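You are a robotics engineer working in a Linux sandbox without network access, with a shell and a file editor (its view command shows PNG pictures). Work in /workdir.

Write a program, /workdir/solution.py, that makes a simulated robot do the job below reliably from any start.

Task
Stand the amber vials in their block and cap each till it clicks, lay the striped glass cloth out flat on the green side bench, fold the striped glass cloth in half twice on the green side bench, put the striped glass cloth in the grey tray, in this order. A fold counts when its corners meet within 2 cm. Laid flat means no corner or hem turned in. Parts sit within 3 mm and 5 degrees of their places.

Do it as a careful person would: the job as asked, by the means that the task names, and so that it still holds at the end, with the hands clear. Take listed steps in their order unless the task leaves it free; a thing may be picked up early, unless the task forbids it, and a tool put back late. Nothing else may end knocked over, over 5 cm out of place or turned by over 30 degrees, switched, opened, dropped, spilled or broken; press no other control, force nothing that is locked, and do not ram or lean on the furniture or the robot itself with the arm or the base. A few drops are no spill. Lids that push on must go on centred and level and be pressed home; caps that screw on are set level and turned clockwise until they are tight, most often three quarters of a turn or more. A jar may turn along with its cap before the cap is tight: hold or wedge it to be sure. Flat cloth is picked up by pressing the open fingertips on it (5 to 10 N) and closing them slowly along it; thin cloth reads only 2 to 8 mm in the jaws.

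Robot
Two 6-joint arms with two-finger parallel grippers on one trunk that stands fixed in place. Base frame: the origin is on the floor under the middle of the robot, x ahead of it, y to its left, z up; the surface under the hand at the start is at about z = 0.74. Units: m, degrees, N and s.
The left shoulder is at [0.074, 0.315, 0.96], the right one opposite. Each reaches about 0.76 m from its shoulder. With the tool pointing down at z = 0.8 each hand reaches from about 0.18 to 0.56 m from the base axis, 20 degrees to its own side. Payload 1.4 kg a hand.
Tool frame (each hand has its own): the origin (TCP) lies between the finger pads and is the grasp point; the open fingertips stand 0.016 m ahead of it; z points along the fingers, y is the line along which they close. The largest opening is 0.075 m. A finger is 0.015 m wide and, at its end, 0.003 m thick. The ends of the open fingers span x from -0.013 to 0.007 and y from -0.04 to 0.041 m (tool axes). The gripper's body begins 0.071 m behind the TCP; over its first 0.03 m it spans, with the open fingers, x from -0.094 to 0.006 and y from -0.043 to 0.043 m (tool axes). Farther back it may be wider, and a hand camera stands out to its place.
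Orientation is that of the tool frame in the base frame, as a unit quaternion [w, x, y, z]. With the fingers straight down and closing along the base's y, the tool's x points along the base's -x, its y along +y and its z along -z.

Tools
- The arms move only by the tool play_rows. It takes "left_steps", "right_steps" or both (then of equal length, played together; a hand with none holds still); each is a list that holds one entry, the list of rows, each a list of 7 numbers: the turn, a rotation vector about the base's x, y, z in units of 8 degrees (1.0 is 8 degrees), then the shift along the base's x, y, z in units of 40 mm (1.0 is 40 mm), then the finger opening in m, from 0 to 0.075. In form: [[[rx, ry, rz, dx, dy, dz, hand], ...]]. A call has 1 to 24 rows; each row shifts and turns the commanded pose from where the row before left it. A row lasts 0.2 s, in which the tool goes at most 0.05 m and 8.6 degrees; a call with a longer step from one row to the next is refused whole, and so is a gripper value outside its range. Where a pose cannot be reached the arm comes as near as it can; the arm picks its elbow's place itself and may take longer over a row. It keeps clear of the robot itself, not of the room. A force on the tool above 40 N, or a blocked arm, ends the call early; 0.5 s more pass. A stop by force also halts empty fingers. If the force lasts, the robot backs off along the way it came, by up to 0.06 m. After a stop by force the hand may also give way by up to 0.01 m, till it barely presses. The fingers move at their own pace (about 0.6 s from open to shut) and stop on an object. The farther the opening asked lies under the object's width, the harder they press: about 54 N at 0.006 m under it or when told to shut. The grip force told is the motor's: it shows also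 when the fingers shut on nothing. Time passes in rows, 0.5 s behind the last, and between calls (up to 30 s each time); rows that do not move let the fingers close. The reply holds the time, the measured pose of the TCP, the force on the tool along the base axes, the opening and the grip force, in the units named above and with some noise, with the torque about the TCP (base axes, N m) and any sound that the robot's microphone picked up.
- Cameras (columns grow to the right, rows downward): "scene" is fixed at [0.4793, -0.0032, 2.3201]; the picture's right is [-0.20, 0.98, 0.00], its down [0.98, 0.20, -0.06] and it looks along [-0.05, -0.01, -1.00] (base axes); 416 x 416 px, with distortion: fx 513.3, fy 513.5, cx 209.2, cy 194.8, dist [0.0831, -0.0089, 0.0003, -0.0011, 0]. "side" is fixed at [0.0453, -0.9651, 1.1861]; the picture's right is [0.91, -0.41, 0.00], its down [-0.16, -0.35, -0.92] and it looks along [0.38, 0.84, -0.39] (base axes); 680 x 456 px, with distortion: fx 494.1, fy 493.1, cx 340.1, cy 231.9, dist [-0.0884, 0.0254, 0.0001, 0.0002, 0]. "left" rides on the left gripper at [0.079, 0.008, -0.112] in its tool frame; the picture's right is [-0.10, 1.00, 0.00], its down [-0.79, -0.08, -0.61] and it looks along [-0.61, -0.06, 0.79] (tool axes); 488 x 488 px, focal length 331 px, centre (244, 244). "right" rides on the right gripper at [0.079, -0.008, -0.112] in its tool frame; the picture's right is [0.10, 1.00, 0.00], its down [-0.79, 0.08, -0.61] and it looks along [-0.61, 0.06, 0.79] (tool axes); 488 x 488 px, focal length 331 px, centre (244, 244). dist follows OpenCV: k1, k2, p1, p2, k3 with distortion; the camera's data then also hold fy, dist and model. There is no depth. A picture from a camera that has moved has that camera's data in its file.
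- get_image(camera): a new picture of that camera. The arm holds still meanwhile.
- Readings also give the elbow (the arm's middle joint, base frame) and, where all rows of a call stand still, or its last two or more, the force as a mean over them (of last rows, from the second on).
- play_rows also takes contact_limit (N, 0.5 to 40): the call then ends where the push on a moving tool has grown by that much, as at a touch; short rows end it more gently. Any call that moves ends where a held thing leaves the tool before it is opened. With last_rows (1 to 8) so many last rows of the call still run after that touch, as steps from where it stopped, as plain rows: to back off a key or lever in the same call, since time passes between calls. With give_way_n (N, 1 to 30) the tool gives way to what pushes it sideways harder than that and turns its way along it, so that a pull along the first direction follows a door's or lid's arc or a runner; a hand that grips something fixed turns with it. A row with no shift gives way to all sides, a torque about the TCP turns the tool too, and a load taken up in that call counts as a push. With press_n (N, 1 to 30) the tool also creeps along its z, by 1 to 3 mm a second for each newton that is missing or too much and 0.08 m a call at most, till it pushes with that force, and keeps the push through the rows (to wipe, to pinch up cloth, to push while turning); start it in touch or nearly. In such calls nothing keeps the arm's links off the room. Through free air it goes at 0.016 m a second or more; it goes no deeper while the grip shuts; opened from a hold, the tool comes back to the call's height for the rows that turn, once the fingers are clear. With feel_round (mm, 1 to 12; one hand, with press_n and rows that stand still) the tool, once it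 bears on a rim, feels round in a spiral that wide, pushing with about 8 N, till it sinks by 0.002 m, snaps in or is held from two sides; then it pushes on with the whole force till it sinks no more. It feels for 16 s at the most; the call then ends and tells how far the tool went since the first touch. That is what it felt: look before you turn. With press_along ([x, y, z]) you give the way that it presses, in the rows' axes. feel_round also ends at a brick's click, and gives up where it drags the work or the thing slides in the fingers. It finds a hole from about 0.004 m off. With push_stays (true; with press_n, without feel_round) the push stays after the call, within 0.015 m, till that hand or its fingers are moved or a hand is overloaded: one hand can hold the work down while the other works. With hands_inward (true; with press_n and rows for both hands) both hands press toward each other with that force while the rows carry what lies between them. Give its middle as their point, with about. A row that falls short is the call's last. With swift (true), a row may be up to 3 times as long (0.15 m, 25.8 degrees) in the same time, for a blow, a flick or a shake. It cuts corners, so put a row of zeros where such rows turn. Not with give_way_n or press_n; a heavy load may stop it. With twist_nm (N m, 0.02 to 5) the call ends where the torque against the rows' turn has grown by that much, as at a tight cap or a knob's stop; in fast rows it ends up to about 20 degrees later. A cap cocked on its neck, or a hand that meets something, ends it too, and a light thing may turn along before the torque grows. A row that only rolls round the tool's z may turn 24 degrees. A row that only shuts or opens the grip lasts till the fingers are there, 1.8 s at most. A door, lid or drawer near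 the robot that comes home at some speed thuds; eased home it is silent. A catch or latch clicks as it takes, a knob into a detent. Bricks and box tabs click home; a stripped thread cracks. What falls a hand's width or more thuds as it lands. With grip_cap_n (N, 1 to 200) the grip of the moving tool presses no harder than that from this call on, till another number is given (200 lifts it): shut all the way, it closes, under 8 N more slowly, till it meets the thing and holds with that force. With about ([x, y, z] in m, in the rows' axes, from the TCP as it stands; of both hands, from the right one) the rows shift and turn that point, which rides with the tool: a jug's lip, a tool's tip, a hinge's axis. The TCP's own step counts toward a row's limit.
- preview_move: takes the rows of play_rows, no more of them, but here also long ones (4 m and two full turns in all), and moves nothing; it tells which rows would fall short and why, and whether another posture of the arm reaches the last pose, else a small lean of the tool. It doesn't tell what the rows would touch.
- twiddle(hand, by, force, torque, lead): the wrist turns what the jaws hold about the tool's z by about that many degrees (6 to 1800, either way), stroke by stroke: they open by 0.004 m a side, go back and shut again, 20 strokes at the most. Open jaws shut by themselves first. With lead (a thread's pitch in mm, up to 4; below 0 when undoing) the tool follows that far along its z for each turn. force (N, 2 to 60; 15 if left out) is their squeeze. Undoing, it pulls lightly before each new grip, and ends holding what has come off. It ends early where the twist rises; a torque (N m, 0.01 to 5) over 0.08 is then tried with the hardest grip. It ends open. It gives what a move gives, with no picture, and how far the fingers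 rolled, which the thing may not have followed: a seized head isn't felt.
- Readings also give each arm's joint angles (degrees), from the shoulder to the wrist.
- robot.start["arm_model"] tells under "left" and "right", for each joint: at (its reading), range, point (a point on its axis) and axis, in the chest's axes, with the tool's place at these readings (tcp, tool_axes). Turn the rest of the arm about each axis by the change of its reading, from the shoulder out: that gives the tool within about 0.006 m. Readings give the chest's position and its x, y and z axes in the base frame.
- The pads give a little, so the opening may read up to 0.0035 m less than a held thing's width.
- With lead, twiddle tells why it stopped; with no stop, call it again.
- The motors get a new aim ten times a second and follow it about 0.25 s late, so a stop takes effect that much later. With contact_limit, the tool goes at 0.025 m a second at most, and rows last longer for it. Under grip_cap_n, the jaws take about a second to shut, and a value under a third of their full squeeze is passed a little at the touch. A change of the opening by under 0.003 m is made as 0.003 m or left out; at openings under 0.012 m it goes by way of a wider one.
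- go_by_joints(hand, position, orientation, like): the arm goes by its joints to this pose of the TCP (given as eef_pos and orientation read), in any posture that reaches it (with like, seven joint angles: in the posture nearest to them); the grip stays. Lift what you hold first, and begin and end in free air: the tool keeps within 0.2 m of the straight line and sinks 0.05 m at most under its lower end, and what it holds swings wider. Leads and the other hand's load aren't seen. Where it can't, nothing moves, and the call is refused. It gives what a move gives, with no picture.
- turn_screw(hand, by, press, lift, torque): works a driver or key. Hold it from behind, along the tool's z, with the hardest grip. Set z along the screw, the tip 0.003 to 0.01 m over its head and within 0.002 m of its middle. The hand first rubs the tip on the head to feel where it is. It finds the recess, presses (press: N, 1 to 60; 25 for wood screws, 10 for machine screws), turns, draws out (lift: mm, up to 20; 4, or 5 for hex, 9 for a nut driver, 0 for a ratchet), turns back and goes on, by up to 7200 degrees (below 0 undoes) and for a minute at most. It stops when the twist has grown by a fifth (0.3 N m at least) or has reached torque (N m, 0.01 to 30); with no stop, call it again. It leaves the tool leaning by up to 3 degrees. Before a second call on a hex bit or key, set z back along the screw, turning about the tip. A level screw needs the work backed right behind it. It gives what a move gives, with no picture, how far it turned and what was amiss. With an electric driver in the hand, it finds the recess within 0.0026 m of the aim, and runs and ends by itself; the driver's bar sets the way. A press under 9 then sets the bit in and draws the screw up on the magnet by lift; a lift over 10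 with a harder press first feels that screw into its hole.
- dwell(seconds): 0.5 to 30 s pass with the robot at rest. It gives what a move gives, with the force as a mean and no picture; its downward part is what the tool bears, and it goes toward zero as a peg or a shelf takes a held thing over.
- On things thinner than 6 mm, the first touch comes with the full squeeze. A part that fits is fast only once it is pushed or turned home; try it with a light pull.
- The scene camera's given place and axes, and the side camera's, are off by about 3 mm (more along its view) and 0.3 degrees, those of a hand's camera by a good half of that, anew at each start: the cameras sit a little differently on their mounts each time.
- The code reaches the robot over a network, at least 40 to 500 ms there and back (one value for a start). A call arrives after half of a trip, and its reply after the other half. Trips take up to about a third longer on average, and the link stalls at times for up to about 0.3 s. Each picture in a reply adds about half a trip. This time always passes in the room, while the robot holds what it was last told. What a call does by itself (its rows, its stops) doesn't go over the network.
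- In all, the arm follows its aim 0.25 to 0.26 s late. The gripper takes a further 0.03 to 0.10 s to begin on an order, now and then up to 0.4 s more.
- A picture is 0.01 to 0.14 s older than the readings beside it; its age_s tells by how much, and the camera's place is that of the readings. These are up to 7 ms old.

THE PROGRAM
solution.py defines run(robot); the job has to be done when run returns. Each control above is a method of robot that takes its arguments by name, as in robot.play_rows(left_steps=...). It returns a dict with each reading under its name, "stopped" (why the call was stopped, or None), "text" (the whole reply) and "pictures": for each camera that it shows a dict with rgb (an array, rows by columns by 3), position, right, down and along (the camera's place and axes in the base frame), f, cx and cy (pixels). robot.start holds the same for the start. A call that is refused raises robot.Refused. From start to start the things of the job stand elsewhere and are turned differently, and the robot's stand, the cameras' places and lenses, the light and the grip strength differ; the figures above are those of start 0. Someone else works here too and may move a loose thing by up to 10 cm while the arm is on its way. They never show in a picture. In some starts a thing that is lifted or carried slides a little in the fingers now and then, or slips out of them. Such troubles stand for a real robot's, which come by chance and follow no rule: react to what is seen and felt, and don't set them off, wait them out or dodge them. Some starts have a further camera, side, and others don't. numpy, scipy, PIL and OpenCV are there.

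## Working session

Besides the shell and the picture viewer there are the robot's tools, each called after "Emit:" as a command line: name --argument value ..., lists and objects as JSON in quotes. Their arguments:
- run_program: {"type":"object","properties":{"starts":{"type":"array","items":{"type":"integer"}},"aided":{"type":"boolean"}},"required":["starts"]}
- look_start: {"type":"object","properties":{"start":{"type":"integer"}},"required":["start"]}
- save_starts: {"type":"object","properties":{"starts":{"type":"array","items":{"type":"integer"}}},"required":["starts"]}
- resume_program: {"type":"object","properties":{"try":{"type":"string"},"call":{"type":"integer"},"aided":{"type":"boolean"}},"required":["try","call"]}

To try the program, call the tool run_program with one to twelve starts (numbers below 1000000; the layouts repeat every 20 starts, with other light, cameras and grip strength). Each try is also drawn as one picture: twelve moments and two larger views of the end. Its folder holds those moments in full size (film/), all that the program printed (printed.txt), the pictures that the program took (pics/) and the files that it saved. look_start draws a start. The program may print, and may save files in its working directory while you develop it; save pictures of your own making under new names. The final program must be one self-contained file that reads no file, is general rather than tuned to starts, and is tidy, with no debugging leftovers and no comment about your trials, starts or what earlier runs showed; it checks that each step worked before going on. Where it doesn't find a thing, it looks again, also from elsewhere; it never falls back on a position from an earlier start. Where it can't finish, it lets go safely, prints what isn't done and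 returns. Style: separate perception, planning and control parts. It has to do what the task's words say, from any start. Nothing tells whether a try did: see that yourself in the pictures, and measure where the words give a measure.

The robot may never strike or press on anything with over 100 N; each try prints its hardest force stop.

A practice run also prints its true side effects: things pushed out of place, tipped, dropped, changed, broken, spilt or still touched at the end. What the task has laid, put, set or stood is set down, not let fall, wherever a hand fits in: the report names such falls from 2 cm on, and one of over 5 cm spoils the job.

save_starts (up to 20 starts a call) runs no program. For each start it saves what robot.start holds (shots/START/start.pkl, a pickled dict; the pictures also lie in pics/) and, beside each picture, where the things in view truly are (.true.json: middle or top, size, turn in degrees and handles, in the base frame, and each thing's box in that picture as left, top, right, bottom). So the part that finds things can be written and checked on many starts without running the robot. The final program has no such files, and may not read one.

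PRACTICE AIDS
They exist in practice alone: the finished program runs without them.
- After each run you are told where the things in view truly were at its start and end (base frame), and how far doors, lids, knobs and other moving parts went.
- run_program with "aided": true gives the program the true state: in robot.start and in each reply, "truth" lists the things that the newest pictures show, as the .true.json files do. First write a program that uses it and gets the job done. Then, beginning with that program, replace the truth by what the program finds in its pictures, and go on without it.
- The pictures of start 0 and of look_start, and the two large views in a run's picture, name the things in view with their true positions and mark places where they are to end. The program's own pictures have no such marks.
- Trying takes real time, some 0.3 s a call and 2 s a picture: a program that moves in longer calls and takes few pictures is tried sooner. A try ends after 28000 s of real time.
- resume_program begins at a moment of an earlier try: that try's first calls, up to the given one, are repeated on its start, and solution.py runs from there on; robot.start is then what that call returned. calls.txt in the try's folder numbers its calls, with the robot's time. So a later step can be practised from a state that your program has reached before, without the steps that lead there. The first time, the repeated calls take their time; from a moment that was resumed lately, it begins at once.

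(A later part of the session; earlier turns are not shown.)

View /workdir/dev/m0.png

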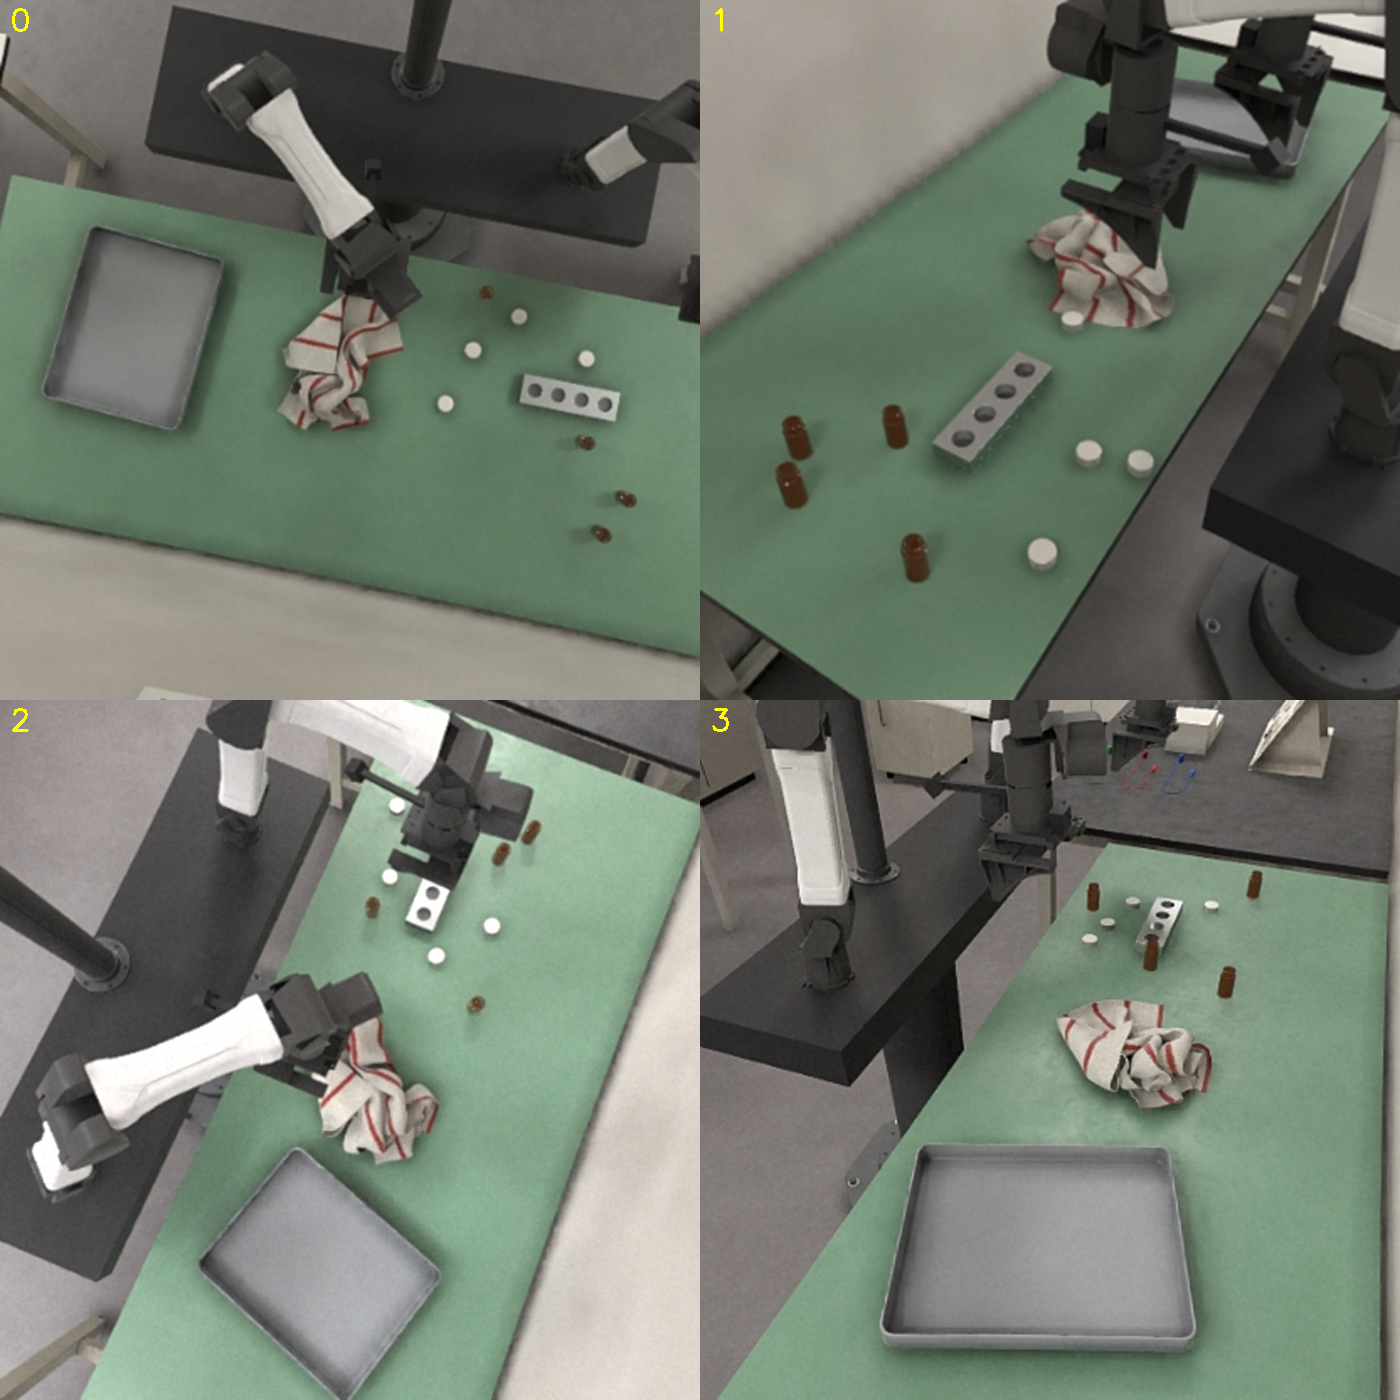

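View /workdir/dev/m1.png

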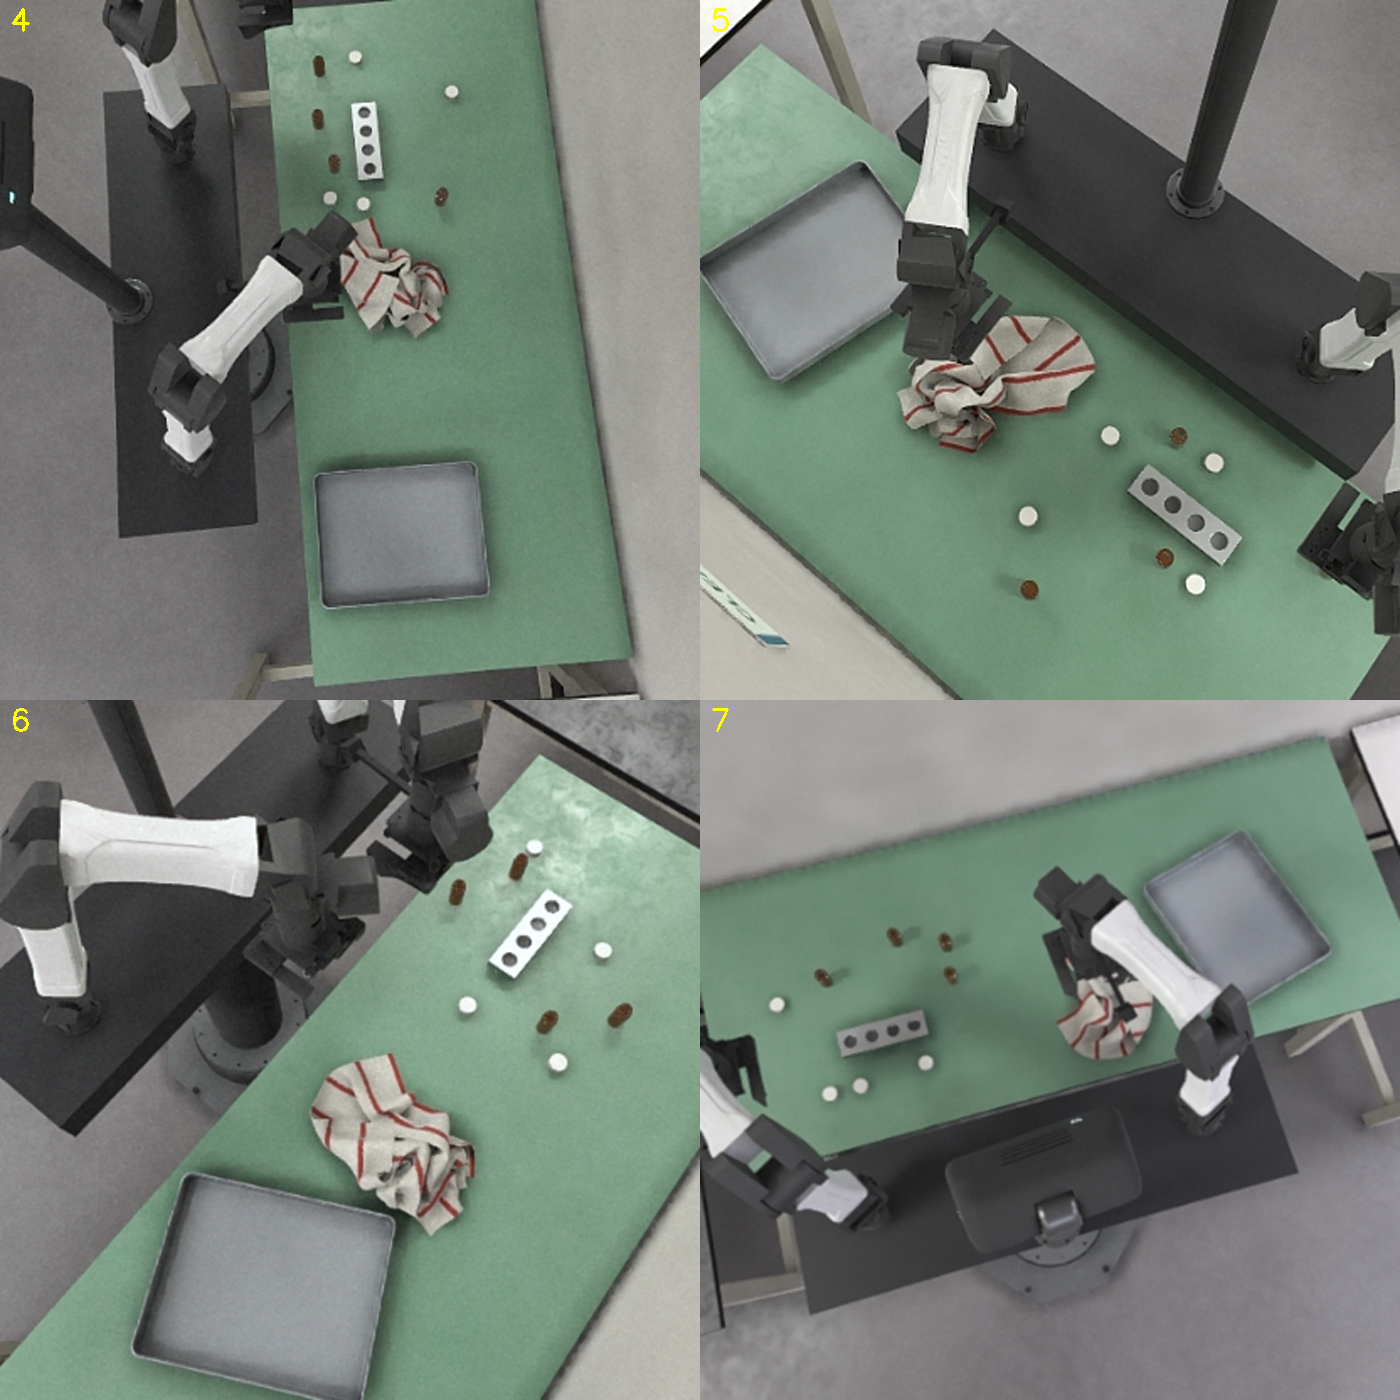

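View /workdir/dev/m2.png

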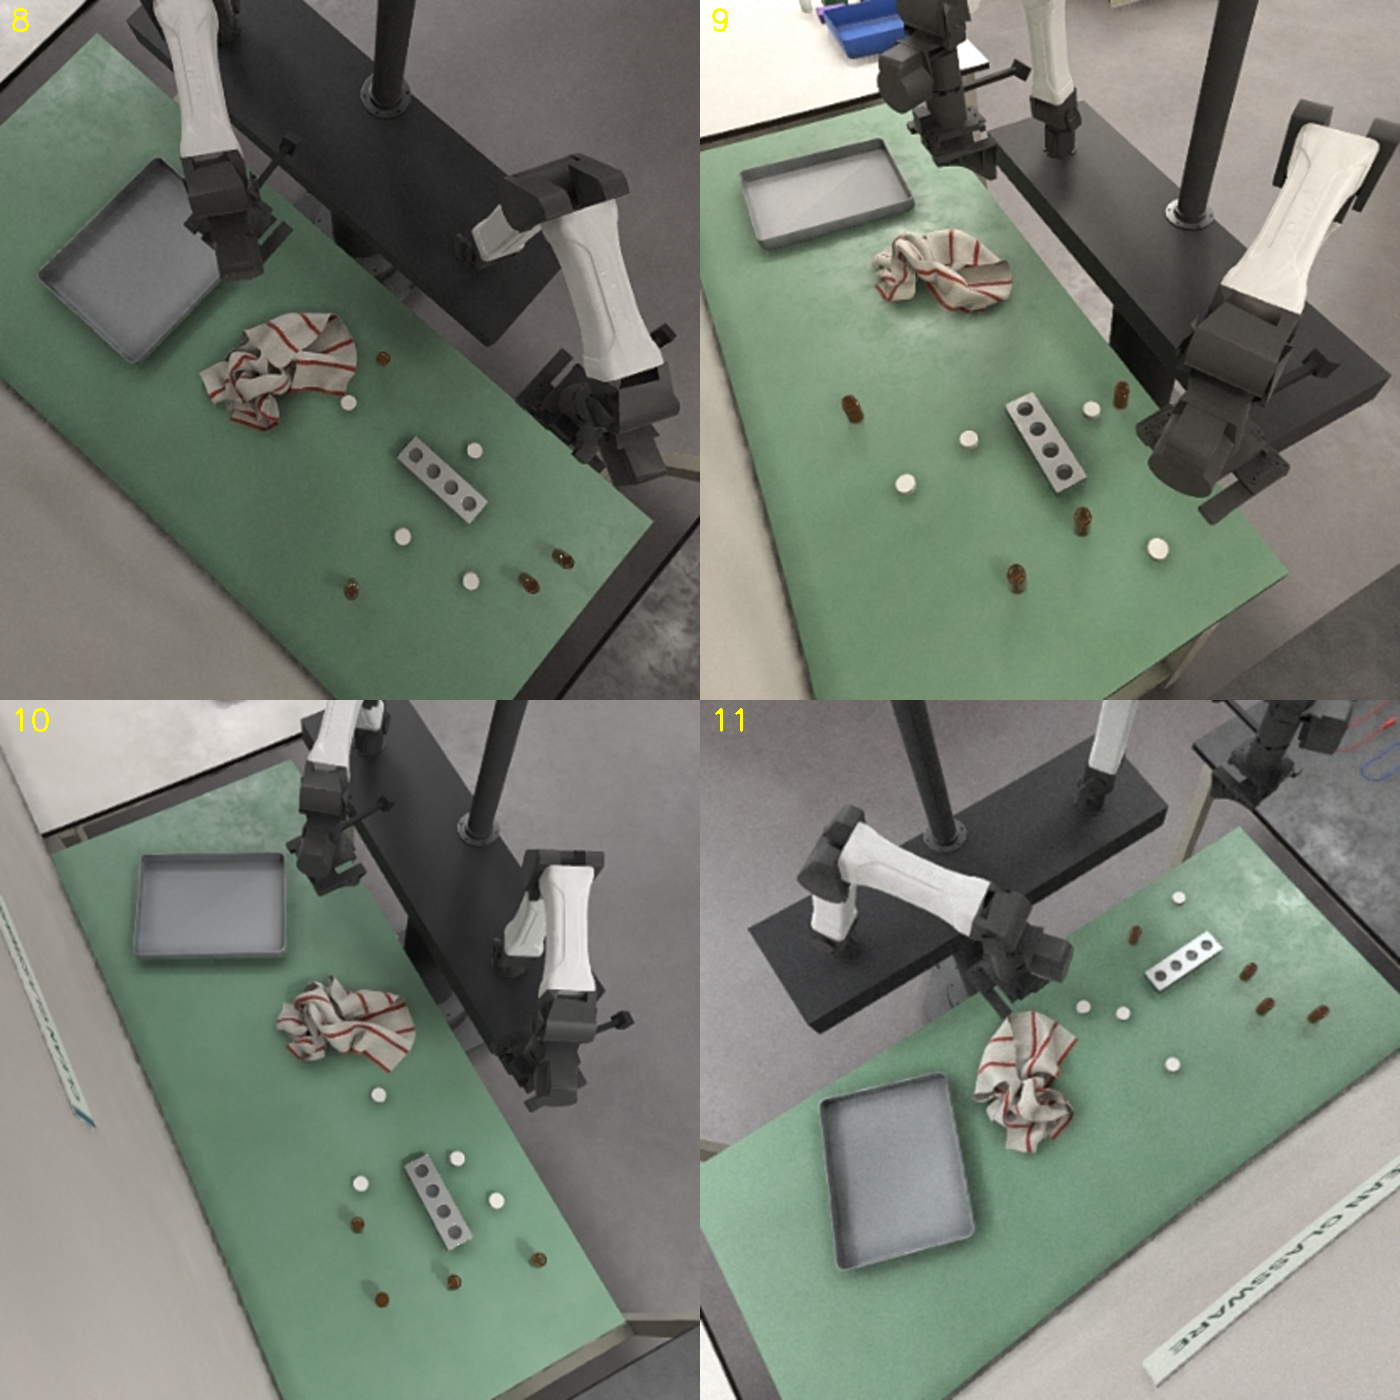

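View /workdir/dev/m3.png

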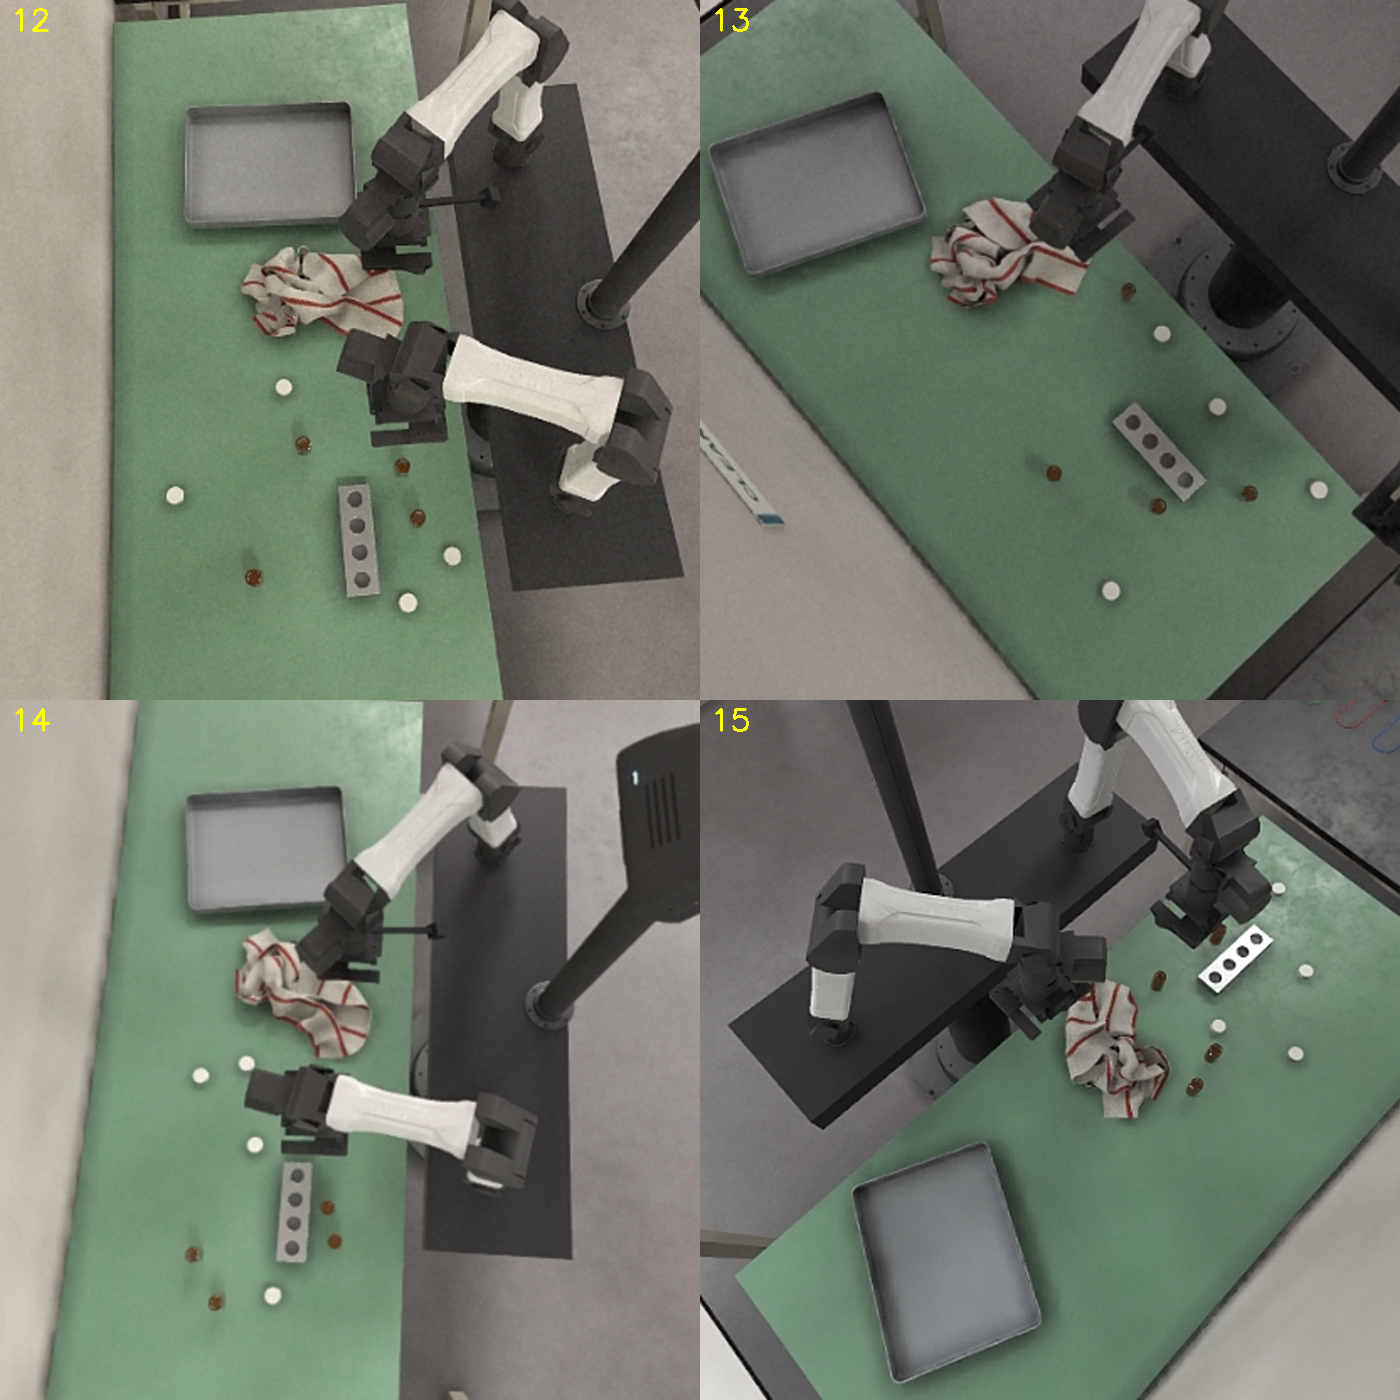

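View /workdir/dev/m4.png

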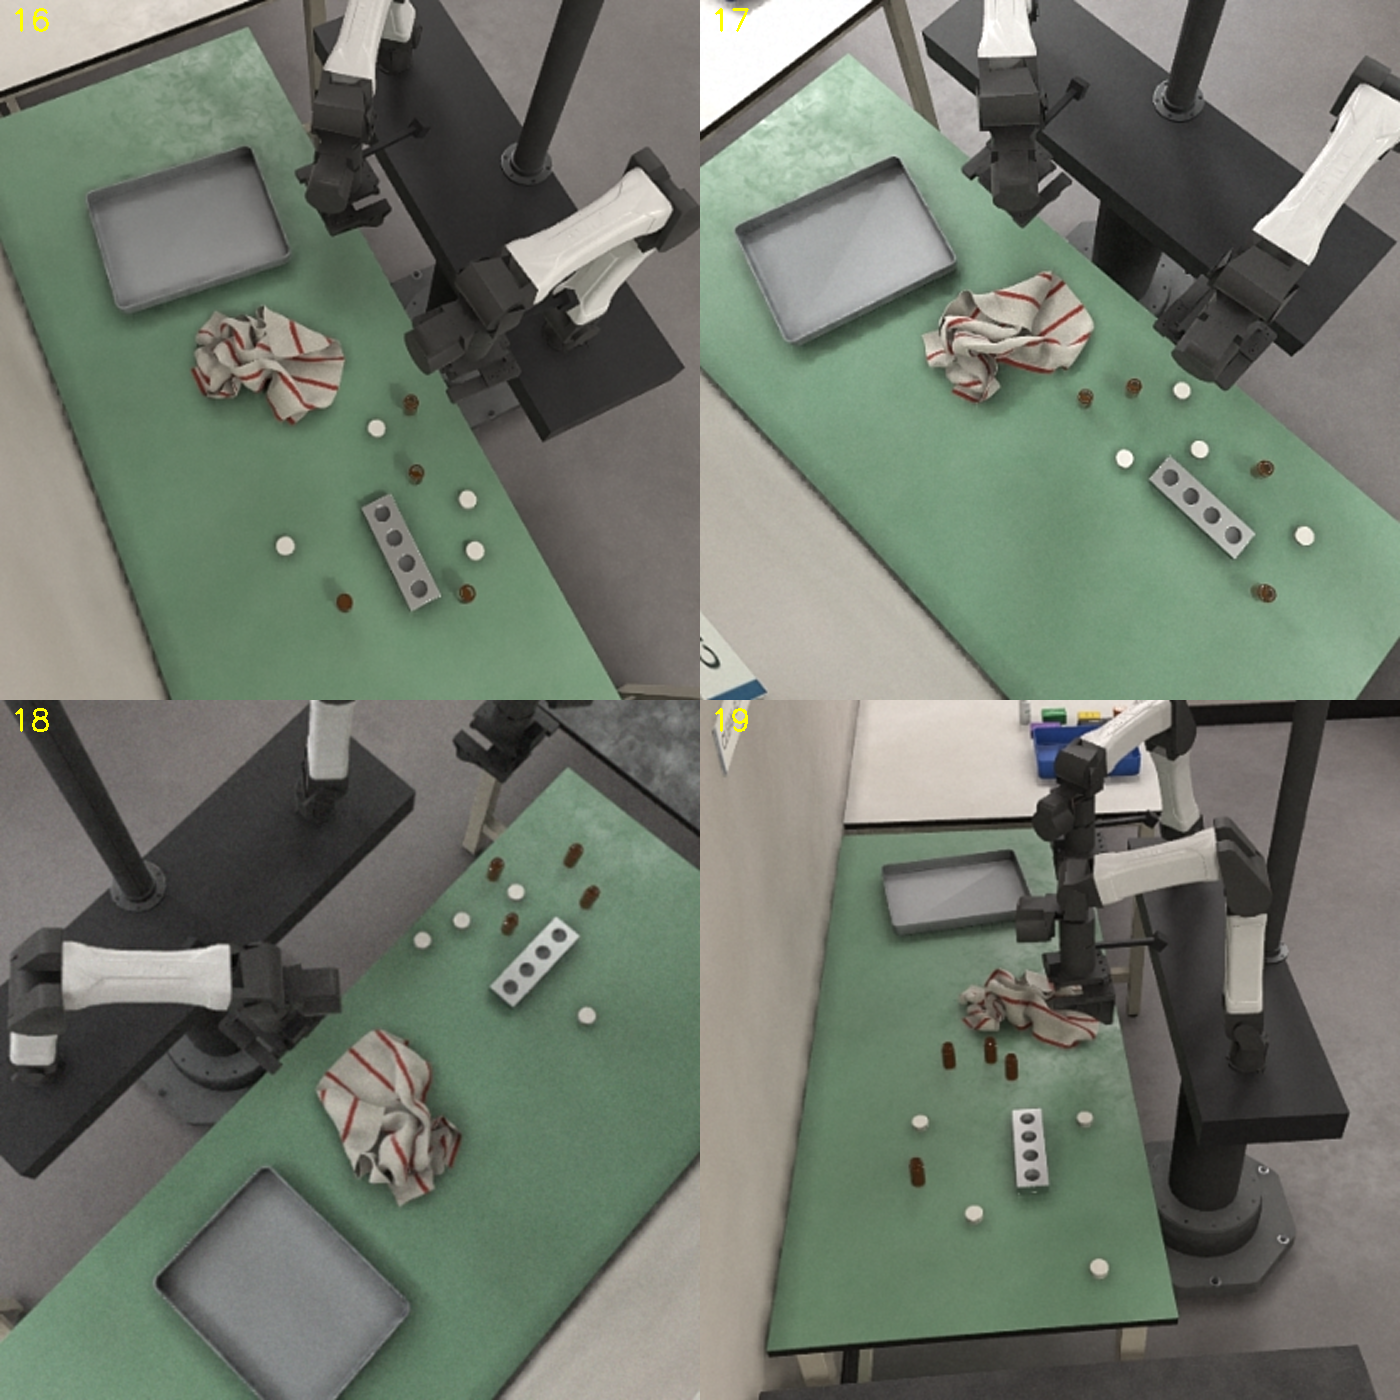

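```bash
cd /workdir; python3 -c "
import json,glob
for i in range(20):
    T={}
    for c in ['scene','side','left','right']:
        for t in json.load(open(f'shots/{i}/pics/000_{c}.true.json'))['things']:
            T[(t['name'],tuple(t.get('centre',t.get('top',[]))))]=t
    print('--',i)
    for nm in sorted(set(k[0] for k in T)):
        L=[t for k,t in T.items() if k[0]==nm]
        if 'cloth' in nm: print('  cloth',L[0]['centre'],L[0]['top_z'],L[0]['lies_open'])
        else: print('  ',nm,L[0]['size'],[t.get('centre',t.get('top'))[:2] for t in L], L[0]['yaw'] if len(L)==1 else '', L[0].get('foot_top_z'), set(t.get('tilt') for t in L))
"
```

```text
-- 0
   amber vial [0.025, 0.025, 0.052] [[0.515, 0.42], [0.289, 0.198], [0.665, 0.475], [0.597, 0.507]]  [0.74, 0.792] {0}
   grey tray [0.238, 0.308] [[0.472, -0.409]] -94.0 None {None}
   long vial block [0.172, 0.052, 0.022] [[0.442, 0.38]] -90.0 [0.74, 0.762] {0}
  cloth [0.489, -0.044, 0.763] 0.82 0.23
   white snap cap [0.028, 0.028, 0.013] [[0.367, 0.4], [0.497, 0.167], [0.316, 0.267], [0.392, 0.197]]  [0.74, 0.753] {0}
-- 1
   amber vial [0.025, 0.025, 0.052] [[0.39, 0.589], [0.596, 0.54], [0.554, 0.588], [0.515, 0.471]]  [0.74, 0.792] {0}
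   green side bench [1.38, 0.58] [[0.542, 0.01]] -90.0 None {None}
   grey tray [0.238, 0.308] [[0.496, -0.39]] -80.0 None {None}
   long vial block [0.172, 0.052, 0.022] [[0.442, 0.38]] -90.0 [0.74, 0.762] {0}
  cloth [0.484, 0.062, 0.76] 0.806 0.23
   white snap cap [0.028, 0.028, 0.013] [[0.446, 0.196], [0.294, 0.512], [0.317, 0.378], [0.262, 0.36]]  [0.74, 0.753] {0}
-- 2
   amber vial [0.025, 0.025, 0.052] [[0.512, 0.531], [0.303, 0.291], [0.478, 0.473], [0.538, 0.198]]  [0.74, 0.792] {0}
   green side bench [1.38, 0.58] [[0.492, 0.01]] -90.0 None {None}
   grey tray [0.238, 0.308] [[0.461, -0.309], [0.461, -0.309]]  None {None, 0}
   long vial block [0.172, 0.052, 0.022] [[0.392, 0.38]] -90.0 [0.74, 0.762] {0}
  cloth [0.437, -0.021, 0.76] 0.81 0.26
   white snap cap [0.028, 0.028, 0.013] [[0.268, 0.493], [0.308, 0.362], [0.442, 0.258], [0.512, 0.348]]  [0.74, 0.753] {0}
-- 3
   amber vial [0.025, 0.025, 0.052] [[0.589, 0.37], [0.299, 0.215], [0.594, 0.02], [0.457, 0.054]]  [0.74, 0.792] {0}
   grey tray [0.238, 0.308] [[0.476, -0.535]] -71.0 None {None}
   long vial block [0.172, 0.052, 0.022] [[0.442, 0.18]] -90.0 [0.74, 0.762] {0}
  cloth [0.508, -0.197, 0.761] 0.808 0.24
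   white snap cap [0.028, 0.028, 0.013] [[0.333, 0.09], [0.347, 0.157], [0.52, 0.288], [0.371, 0.25]]  [0.74, 0.753] {0}
-- 4
   amber vial [0.025, 0.025, 0.052] [[0.343, 0.385], [0.585, 0.19], [0.355, 0.505], [0.368, 0.283]]  [0.74, 0.792] {0}
   green side bench [1.38, 0.58] [[0.542, -0.04]] -90.0 None {None}
   grey tray [0.238, 0.308] [[0.43, -0.48]] -91.0 None {None}
   long vial block [0.172, 0.052, 0.022] [[0.442, 0.33]] -90.0 [0.74, 0.762] {0}
  cloth [0.466, 0.012, 0.761] 0.805 0.25
   white snap cap [0.028, 0.028, 0.013] [[0.422, 0.194], [0.353, 0.214], [0.435, 0.528], [0.635, 0.428]]  [0.74, 0.753] {0}
-- 5
   amber vial [0.025, 0.025, 0.052] [[0.258, 0.205], [0.273, 0.491], [0.413, 0.296], [0.57, 0.171]]  [0.74, 0.792] {0}
   green side bench [1.38, 0.58] [[0.442, -0.09]] -90.0 None {None}
   grey tray [0.238, 0.308] [[0.391, -0.409], [0.391, -0.409]]  None {None, 0}
   long vial block [0.172, 0.052, 0.022] [[0.342, 0.28]] -90.0 [0.74, 0.762] {0}
  cloth [0.382, -0.09, 0.762] 0.815 0.28
   white snap cap [0.028, 0.028, 0.013] [[0.489, 0.101], [0.411, 0.352], [0.316, 0.122], [0.25, 0.27]]  [0.74, 0.753] {0}
-- 6
   amber vial [0.025, 0.025, 0.052] [[0.404, 0.37], [0.602, 0.161], [0.351, 0.264], [0.685, 0.243]]  [0.74, 0.792] {0}
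   green side bench [1.38, 0.58] [[0.592, -0.09]] -90.0 None {None}
   grey tray [0.238, 0.308] [[0.511, -0.412]] -64.0 None {None}
   long vial block [0.172, 0.052, 0.022] [[0.492, 0.28]] -90.0 [0.74, 0.762] {0}
  cloth [0.552, -0.146, 0.759] 0.803 0.26
   white snap cap [0.028, 0.028, 0.013] [[0.484, 0.112], [0.652, 0.122], [0.602, 0.332], [0.401, 0.43]]  [0.74, 0.753] {0}
-- 7
   amber vial [0.025, 0.025, 0.052] [[0.541, 0.066], [0.47, 0.073], [0.579, 0.162], [0.532, 0.317]]  [0.74, 0.792] {0}
   green side bench [1.38, 0.58] [[0.492, -0.14]] -90.0 None {None}
   grey tray [0.238, 0.308] [[0.432, -0.514]] -74.0 None {None}
   long vial block [0.172, 0.052, 0.022] [[0.392, 0.23]] -90.0 [0.74, 0.762] {0}
  cloth [0.376, -0.227, 0.762] 0.813 0.24
   white snap cap [0.028, 0.028, 0.013] [[0.303, 0.295], [0.304, 0.354], [0.507, 0.418], [0.314, 0.163]]  [0.74, 0.753] {0}
-- 8
   amber vial [0.025, 0.025, 0.052] [[0.352, 0.773], [0.424, 0.754], [0.639, 0.532], [0.301, 0.307]]  [0.74, 0.792] {0}
   grey tray [0.238, 0.308] [[0.455, -0.147], [0.455, -0.147]]  None {None, 0}
   long vial block [0.172, 0.052, 0.022] [[0.392, 0.53]] -90.0 [0.74, 0.762] {0}
  cloth [0.458, 0.165, 0.761] 0.811 0.26
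   white snap cap [0.028, 0.028, 0.013] [[0.403, 0.313], [0.514, 0.544], [0.313, 0.543], [0.49, 0.682]]  [0.74, 0.753] {0}
-- 9
   amber vial [0.025, 0.025, 0.052] [[0.523, 0.394], [0.408, 0.372], [0.633, 0.032], [0.244, 0.224]]  [0.74, 0.792] {0}
   green side bench [1.38, 0.58] [[0.492, -0.14]] -90.0 None {None}
   grey tray [0.238, 0.308] [[0.505, -0.545]] -94.0 None {None}
   long vial block [0.172, 0.052, 0.022] [[0.392, 0.23]] -90.0 [0.74, 0.762] {0}
  cloth [0.403, -0.215, 0.763] 0.818 0.25
   white snap cap [0.028, 0.028, 0.013] [[0.333, 0.451], [0.492, 0.165], [0.295, 0.215], [0.605, 0.186]]  [0.74, 0.753] {0}
-- 10
   amber vial [0.025, 0.025, 0.052] [[0.547, 0.601], [0.438, 0.768], [0.282, 0.803], [0.566, 0.736]]  [0.74, 0.792] {0}
   green side bench [1.38, 0.58] [[0.492, 0.26]] -90.0 None {None}
   grey tray [0.238, 0.308] [[0.52, -0.15], [0.52, -0.15]]  None {None, 0}
   long vial block [0.172, 0.052, 0.022] [[0.392, 0.63]] -90.0 [0.74, 0.762] {0}
  cloth [0.405, 0.214, 0.762] 0.811 0.25
   white snap cap [0.028, 0.028, 0.013] [[0.317, 0.576], [0.291, 0.678], [0.506, 0.534], [0.394, 0.395]]  [0.74, 0.753] {0}
-- 11
   amber vial [0.025, 0.025, 0.052] [[0.621, 0.35], [0.336, 0.228], [0.695, 0.428], [0.542, 0.373]]  [0.74, 0.792] {0}
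   green side bench [1.38, 0.58] [[0.542, -0.09]] -90.0 None {None}
   grey tray [0.238, 0.308] [[0.462, -0.444], [0.462, -0.444]]  None {None, 0}
   long vial block [0.172, 0.052, 0.022] [[0.442, 0.28]] -90.0 [0.74, 0.762] {0}
  cloth [0.48, -0.158, 0.759] 0.808 0.27
   white snap cap [0.028, 0.028, 0.013] [[0.402, 0.044], [0.462, 0.104], [0.609, 0.121], [0.313, 0.372]]  [0.74, 0.753] {0}
-- 12
   amber vial [0.025, 0.025, 0.052] [[0.562, 0.374], [0.47, 0.171], [0.309, 0.223], [0.293, 0.307]]  [0.74, 0.792] {0}
   green side bench [1.38, 0.58] [[0.492, -0.04]] -90.0 None {None}
   grey tray [0.238, 0.308] [[0.493, -0.378]] -93.0 None {None}
   long vial block [0.172, 0.052, 0.022] [[0.392, 0.33]] -90.0 [0.74, 0.762] {0}
  cloth [0.445, -0.11, 0.76] 0.81 0.26
   white snap cap [0.028, 0.028, 0.013] [[0.688, 0.231], [0.242, 0.369], [0.322, 0.433], [0.498, 0.063]]  [0.74, 0.753] {0}
-- 13
   amber vial [0.025, 0.025, 0.052] [[0.349, -0.102], [0.43, 0.275], [0.646, 0.044], [0.555, 0.194]]  [0.74, 0.792] {0}
   green side bench [1.38, 0.58] [[0.592, -0.24]] -90.0 None {None}
   grey tray [0.238, 0.308] [[0.621, -0.606]] -111.0 None {None}
   long vial block [0.172, 0.052, 0.022] [[0.492, 0.13]] -90.0 [0.74, 0.762] {0}
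  cloth [0.476, -0.306, 0.76] 0.813 0.25
   white snap cap [0.028, 0.028, 0.013] [[0.699, 0.242], [0.351, -0.012], [0.337, 0.348], [0.367, 0.141]]  [0.74, 0.753] {0}
-- 14
   amber vial [0.025, 0.025, 0.052] [[0.333, 0.371], [0.316, 0.428], [0.563, 0.461], [0.515, 0.538]]  [0.74, 0.792] {0}
   green side bench [1.38, 0.58] [[0.492, 0.01]] -90.0 None {None}
   grey tray [0.238, 0.308] [[0.495, -0.328], [0.495, -0.328]]  None {None, 0}
   long vial block [0.172, 0.052, 0.022] [[0.392, 0.38]] -90.0 [0.74, 0.762] {0}
  cloth [0.427, -0.049, 0.759] 0.804 0.26
   white snap cap [0.028, 0.028, 0.013] [[0.421, 0.524], [0.587, 0.14], [0.503, 0.112], [0.475, 0.264]]  [0.74, 0.753] {0}
-- 15
   amber vial [0.025, 0.025, 0.052] [[0.382, 0.393], [0.566, 0.115], [0.37, 0.227], [0.546, 0.191]]  [0.74, 0.792] {0}
   green side bench [1.38, 0.58] [[0.542, 0.01]] -90.0 None {None}
   grey tray [0.238, 0.308] [[0.465, -0.414]] -114.0 None {None}
   long vial block [0.172, 0.052, 0.022] [[0.442, 0.38]] -90.0 [0.74, 0.762] {0}
  cloth [0.418, 0.053, 0.759] 0.806 0.25
   white snap cap [0.028, 0.028, 0.013] [[0.393, 0.577], [0.654, 0.31], [0.556, 0.465], [0.515, 0.247]]  [0.74, 0.753] {0}
-- 16
   amber vial [0.025, 0.025, 0.052] [[0.381, 0.581], [0.554, 0.512], [0.365, 0.385], [0.319, 0.278]]  [0.74, 0.792] {0}
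   grey tray [0.238, 0.308] [[0.527, -0.203], [0.527, -0.203]]  None {None, 0}
   long vial block [0.172, 0.052, 0.022] [[0.442, 0.48]] -90.0 [0.74, 0.762] {0}
  cloth [0.521, 0.083, 0.763] 0.814 0.24
   white snap cap [0.028, 0.028, 0.013] [[0.306, 0.455], [0.335, 0.53], [0.601, 0.393], [0.386, 0.285]]  [0.74, 0.753] {0}
-- 17
   amber vial [0.025, 0.025, 0.052] [[0.442, 0.232], [0.332, 0.514], [0.476, 0.625], [0.374, 0.278]]  [0.74, 0.792] {0}
   green side bench [1.38, 0.58] [[0.542, 0.11]] -90.0 None {None}
   grey tray [0.238, 0.308] [[0.529, -0.265], [0.529, -0.265]]  None {None, 0}
   long vial block [0.172, 0.052, 0.022] [[0.442, 0.48]] -90.0 [0.74, 0.762] {0}
  cloth [0.472, 0.045, 0.759] 0.814 0.28
   white snap cap [0.028, 0.028, 0.013] [[0.373, 0.423], [0.363, 0.624], [0.316, 0.339], [0.468, 0.344]]  [0.74, 0.753] {0}
-- 18
   amber vial [0.025, 0.025, 0.052] [[0.415, 0.571], [0.334, 0.459], [0.418, 0.4], [0.485, 0.53]]  [0.74, 0.792] {0}
   green side bench [1.38, 0.58] [[0.592, 0.01]] -90.0 None {None}
   grey tray [0.238, 0.308] [[0.558, -0.298]] -90.0 None {None}
   long vial block [0.172, 0.052, 0.022] [[0.492, 0.38]] -90.0 [0.74, 0.762] {0}
  cloth [0.52, 0.01, 0.762] 0.818 0.27
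   white snap cap [0.028, 0.028, 0.013] [[0.326, 0.281], [0.351, 0.355], [0.385, 0.458], [0.616, 0.37]]  [0.74, 0.753] {0}
-- 19
   amber vial [0.025, 0.025, 0.052] [[0.632, 0.423], [0.579, 0.15], [0.501, 0.142], [0.463, 0.19]]  [0.74, 0.792] {0}
   green side bench [1.38, 0.58] [[0.542, 0.01]] -90.0 None {None}
   grey tray [0.238, 0.308] [[0.558, -0.405]] -81.0 None {None}
   long vial block [0.172, 0.052, 0.022] [[0.442, 0.38]] -90.0 [0.74, 0.762] {0}
  cloth [0.44, 0.0, 0.762] 0.816 0.27
   white snap cap [0.028, 0.028, 0.013] [[0.339, 0.314], [0.631, 0.298], [0.351, 0.622], [0.541, 0.504]]  [0.74, 0.753] {0}
```

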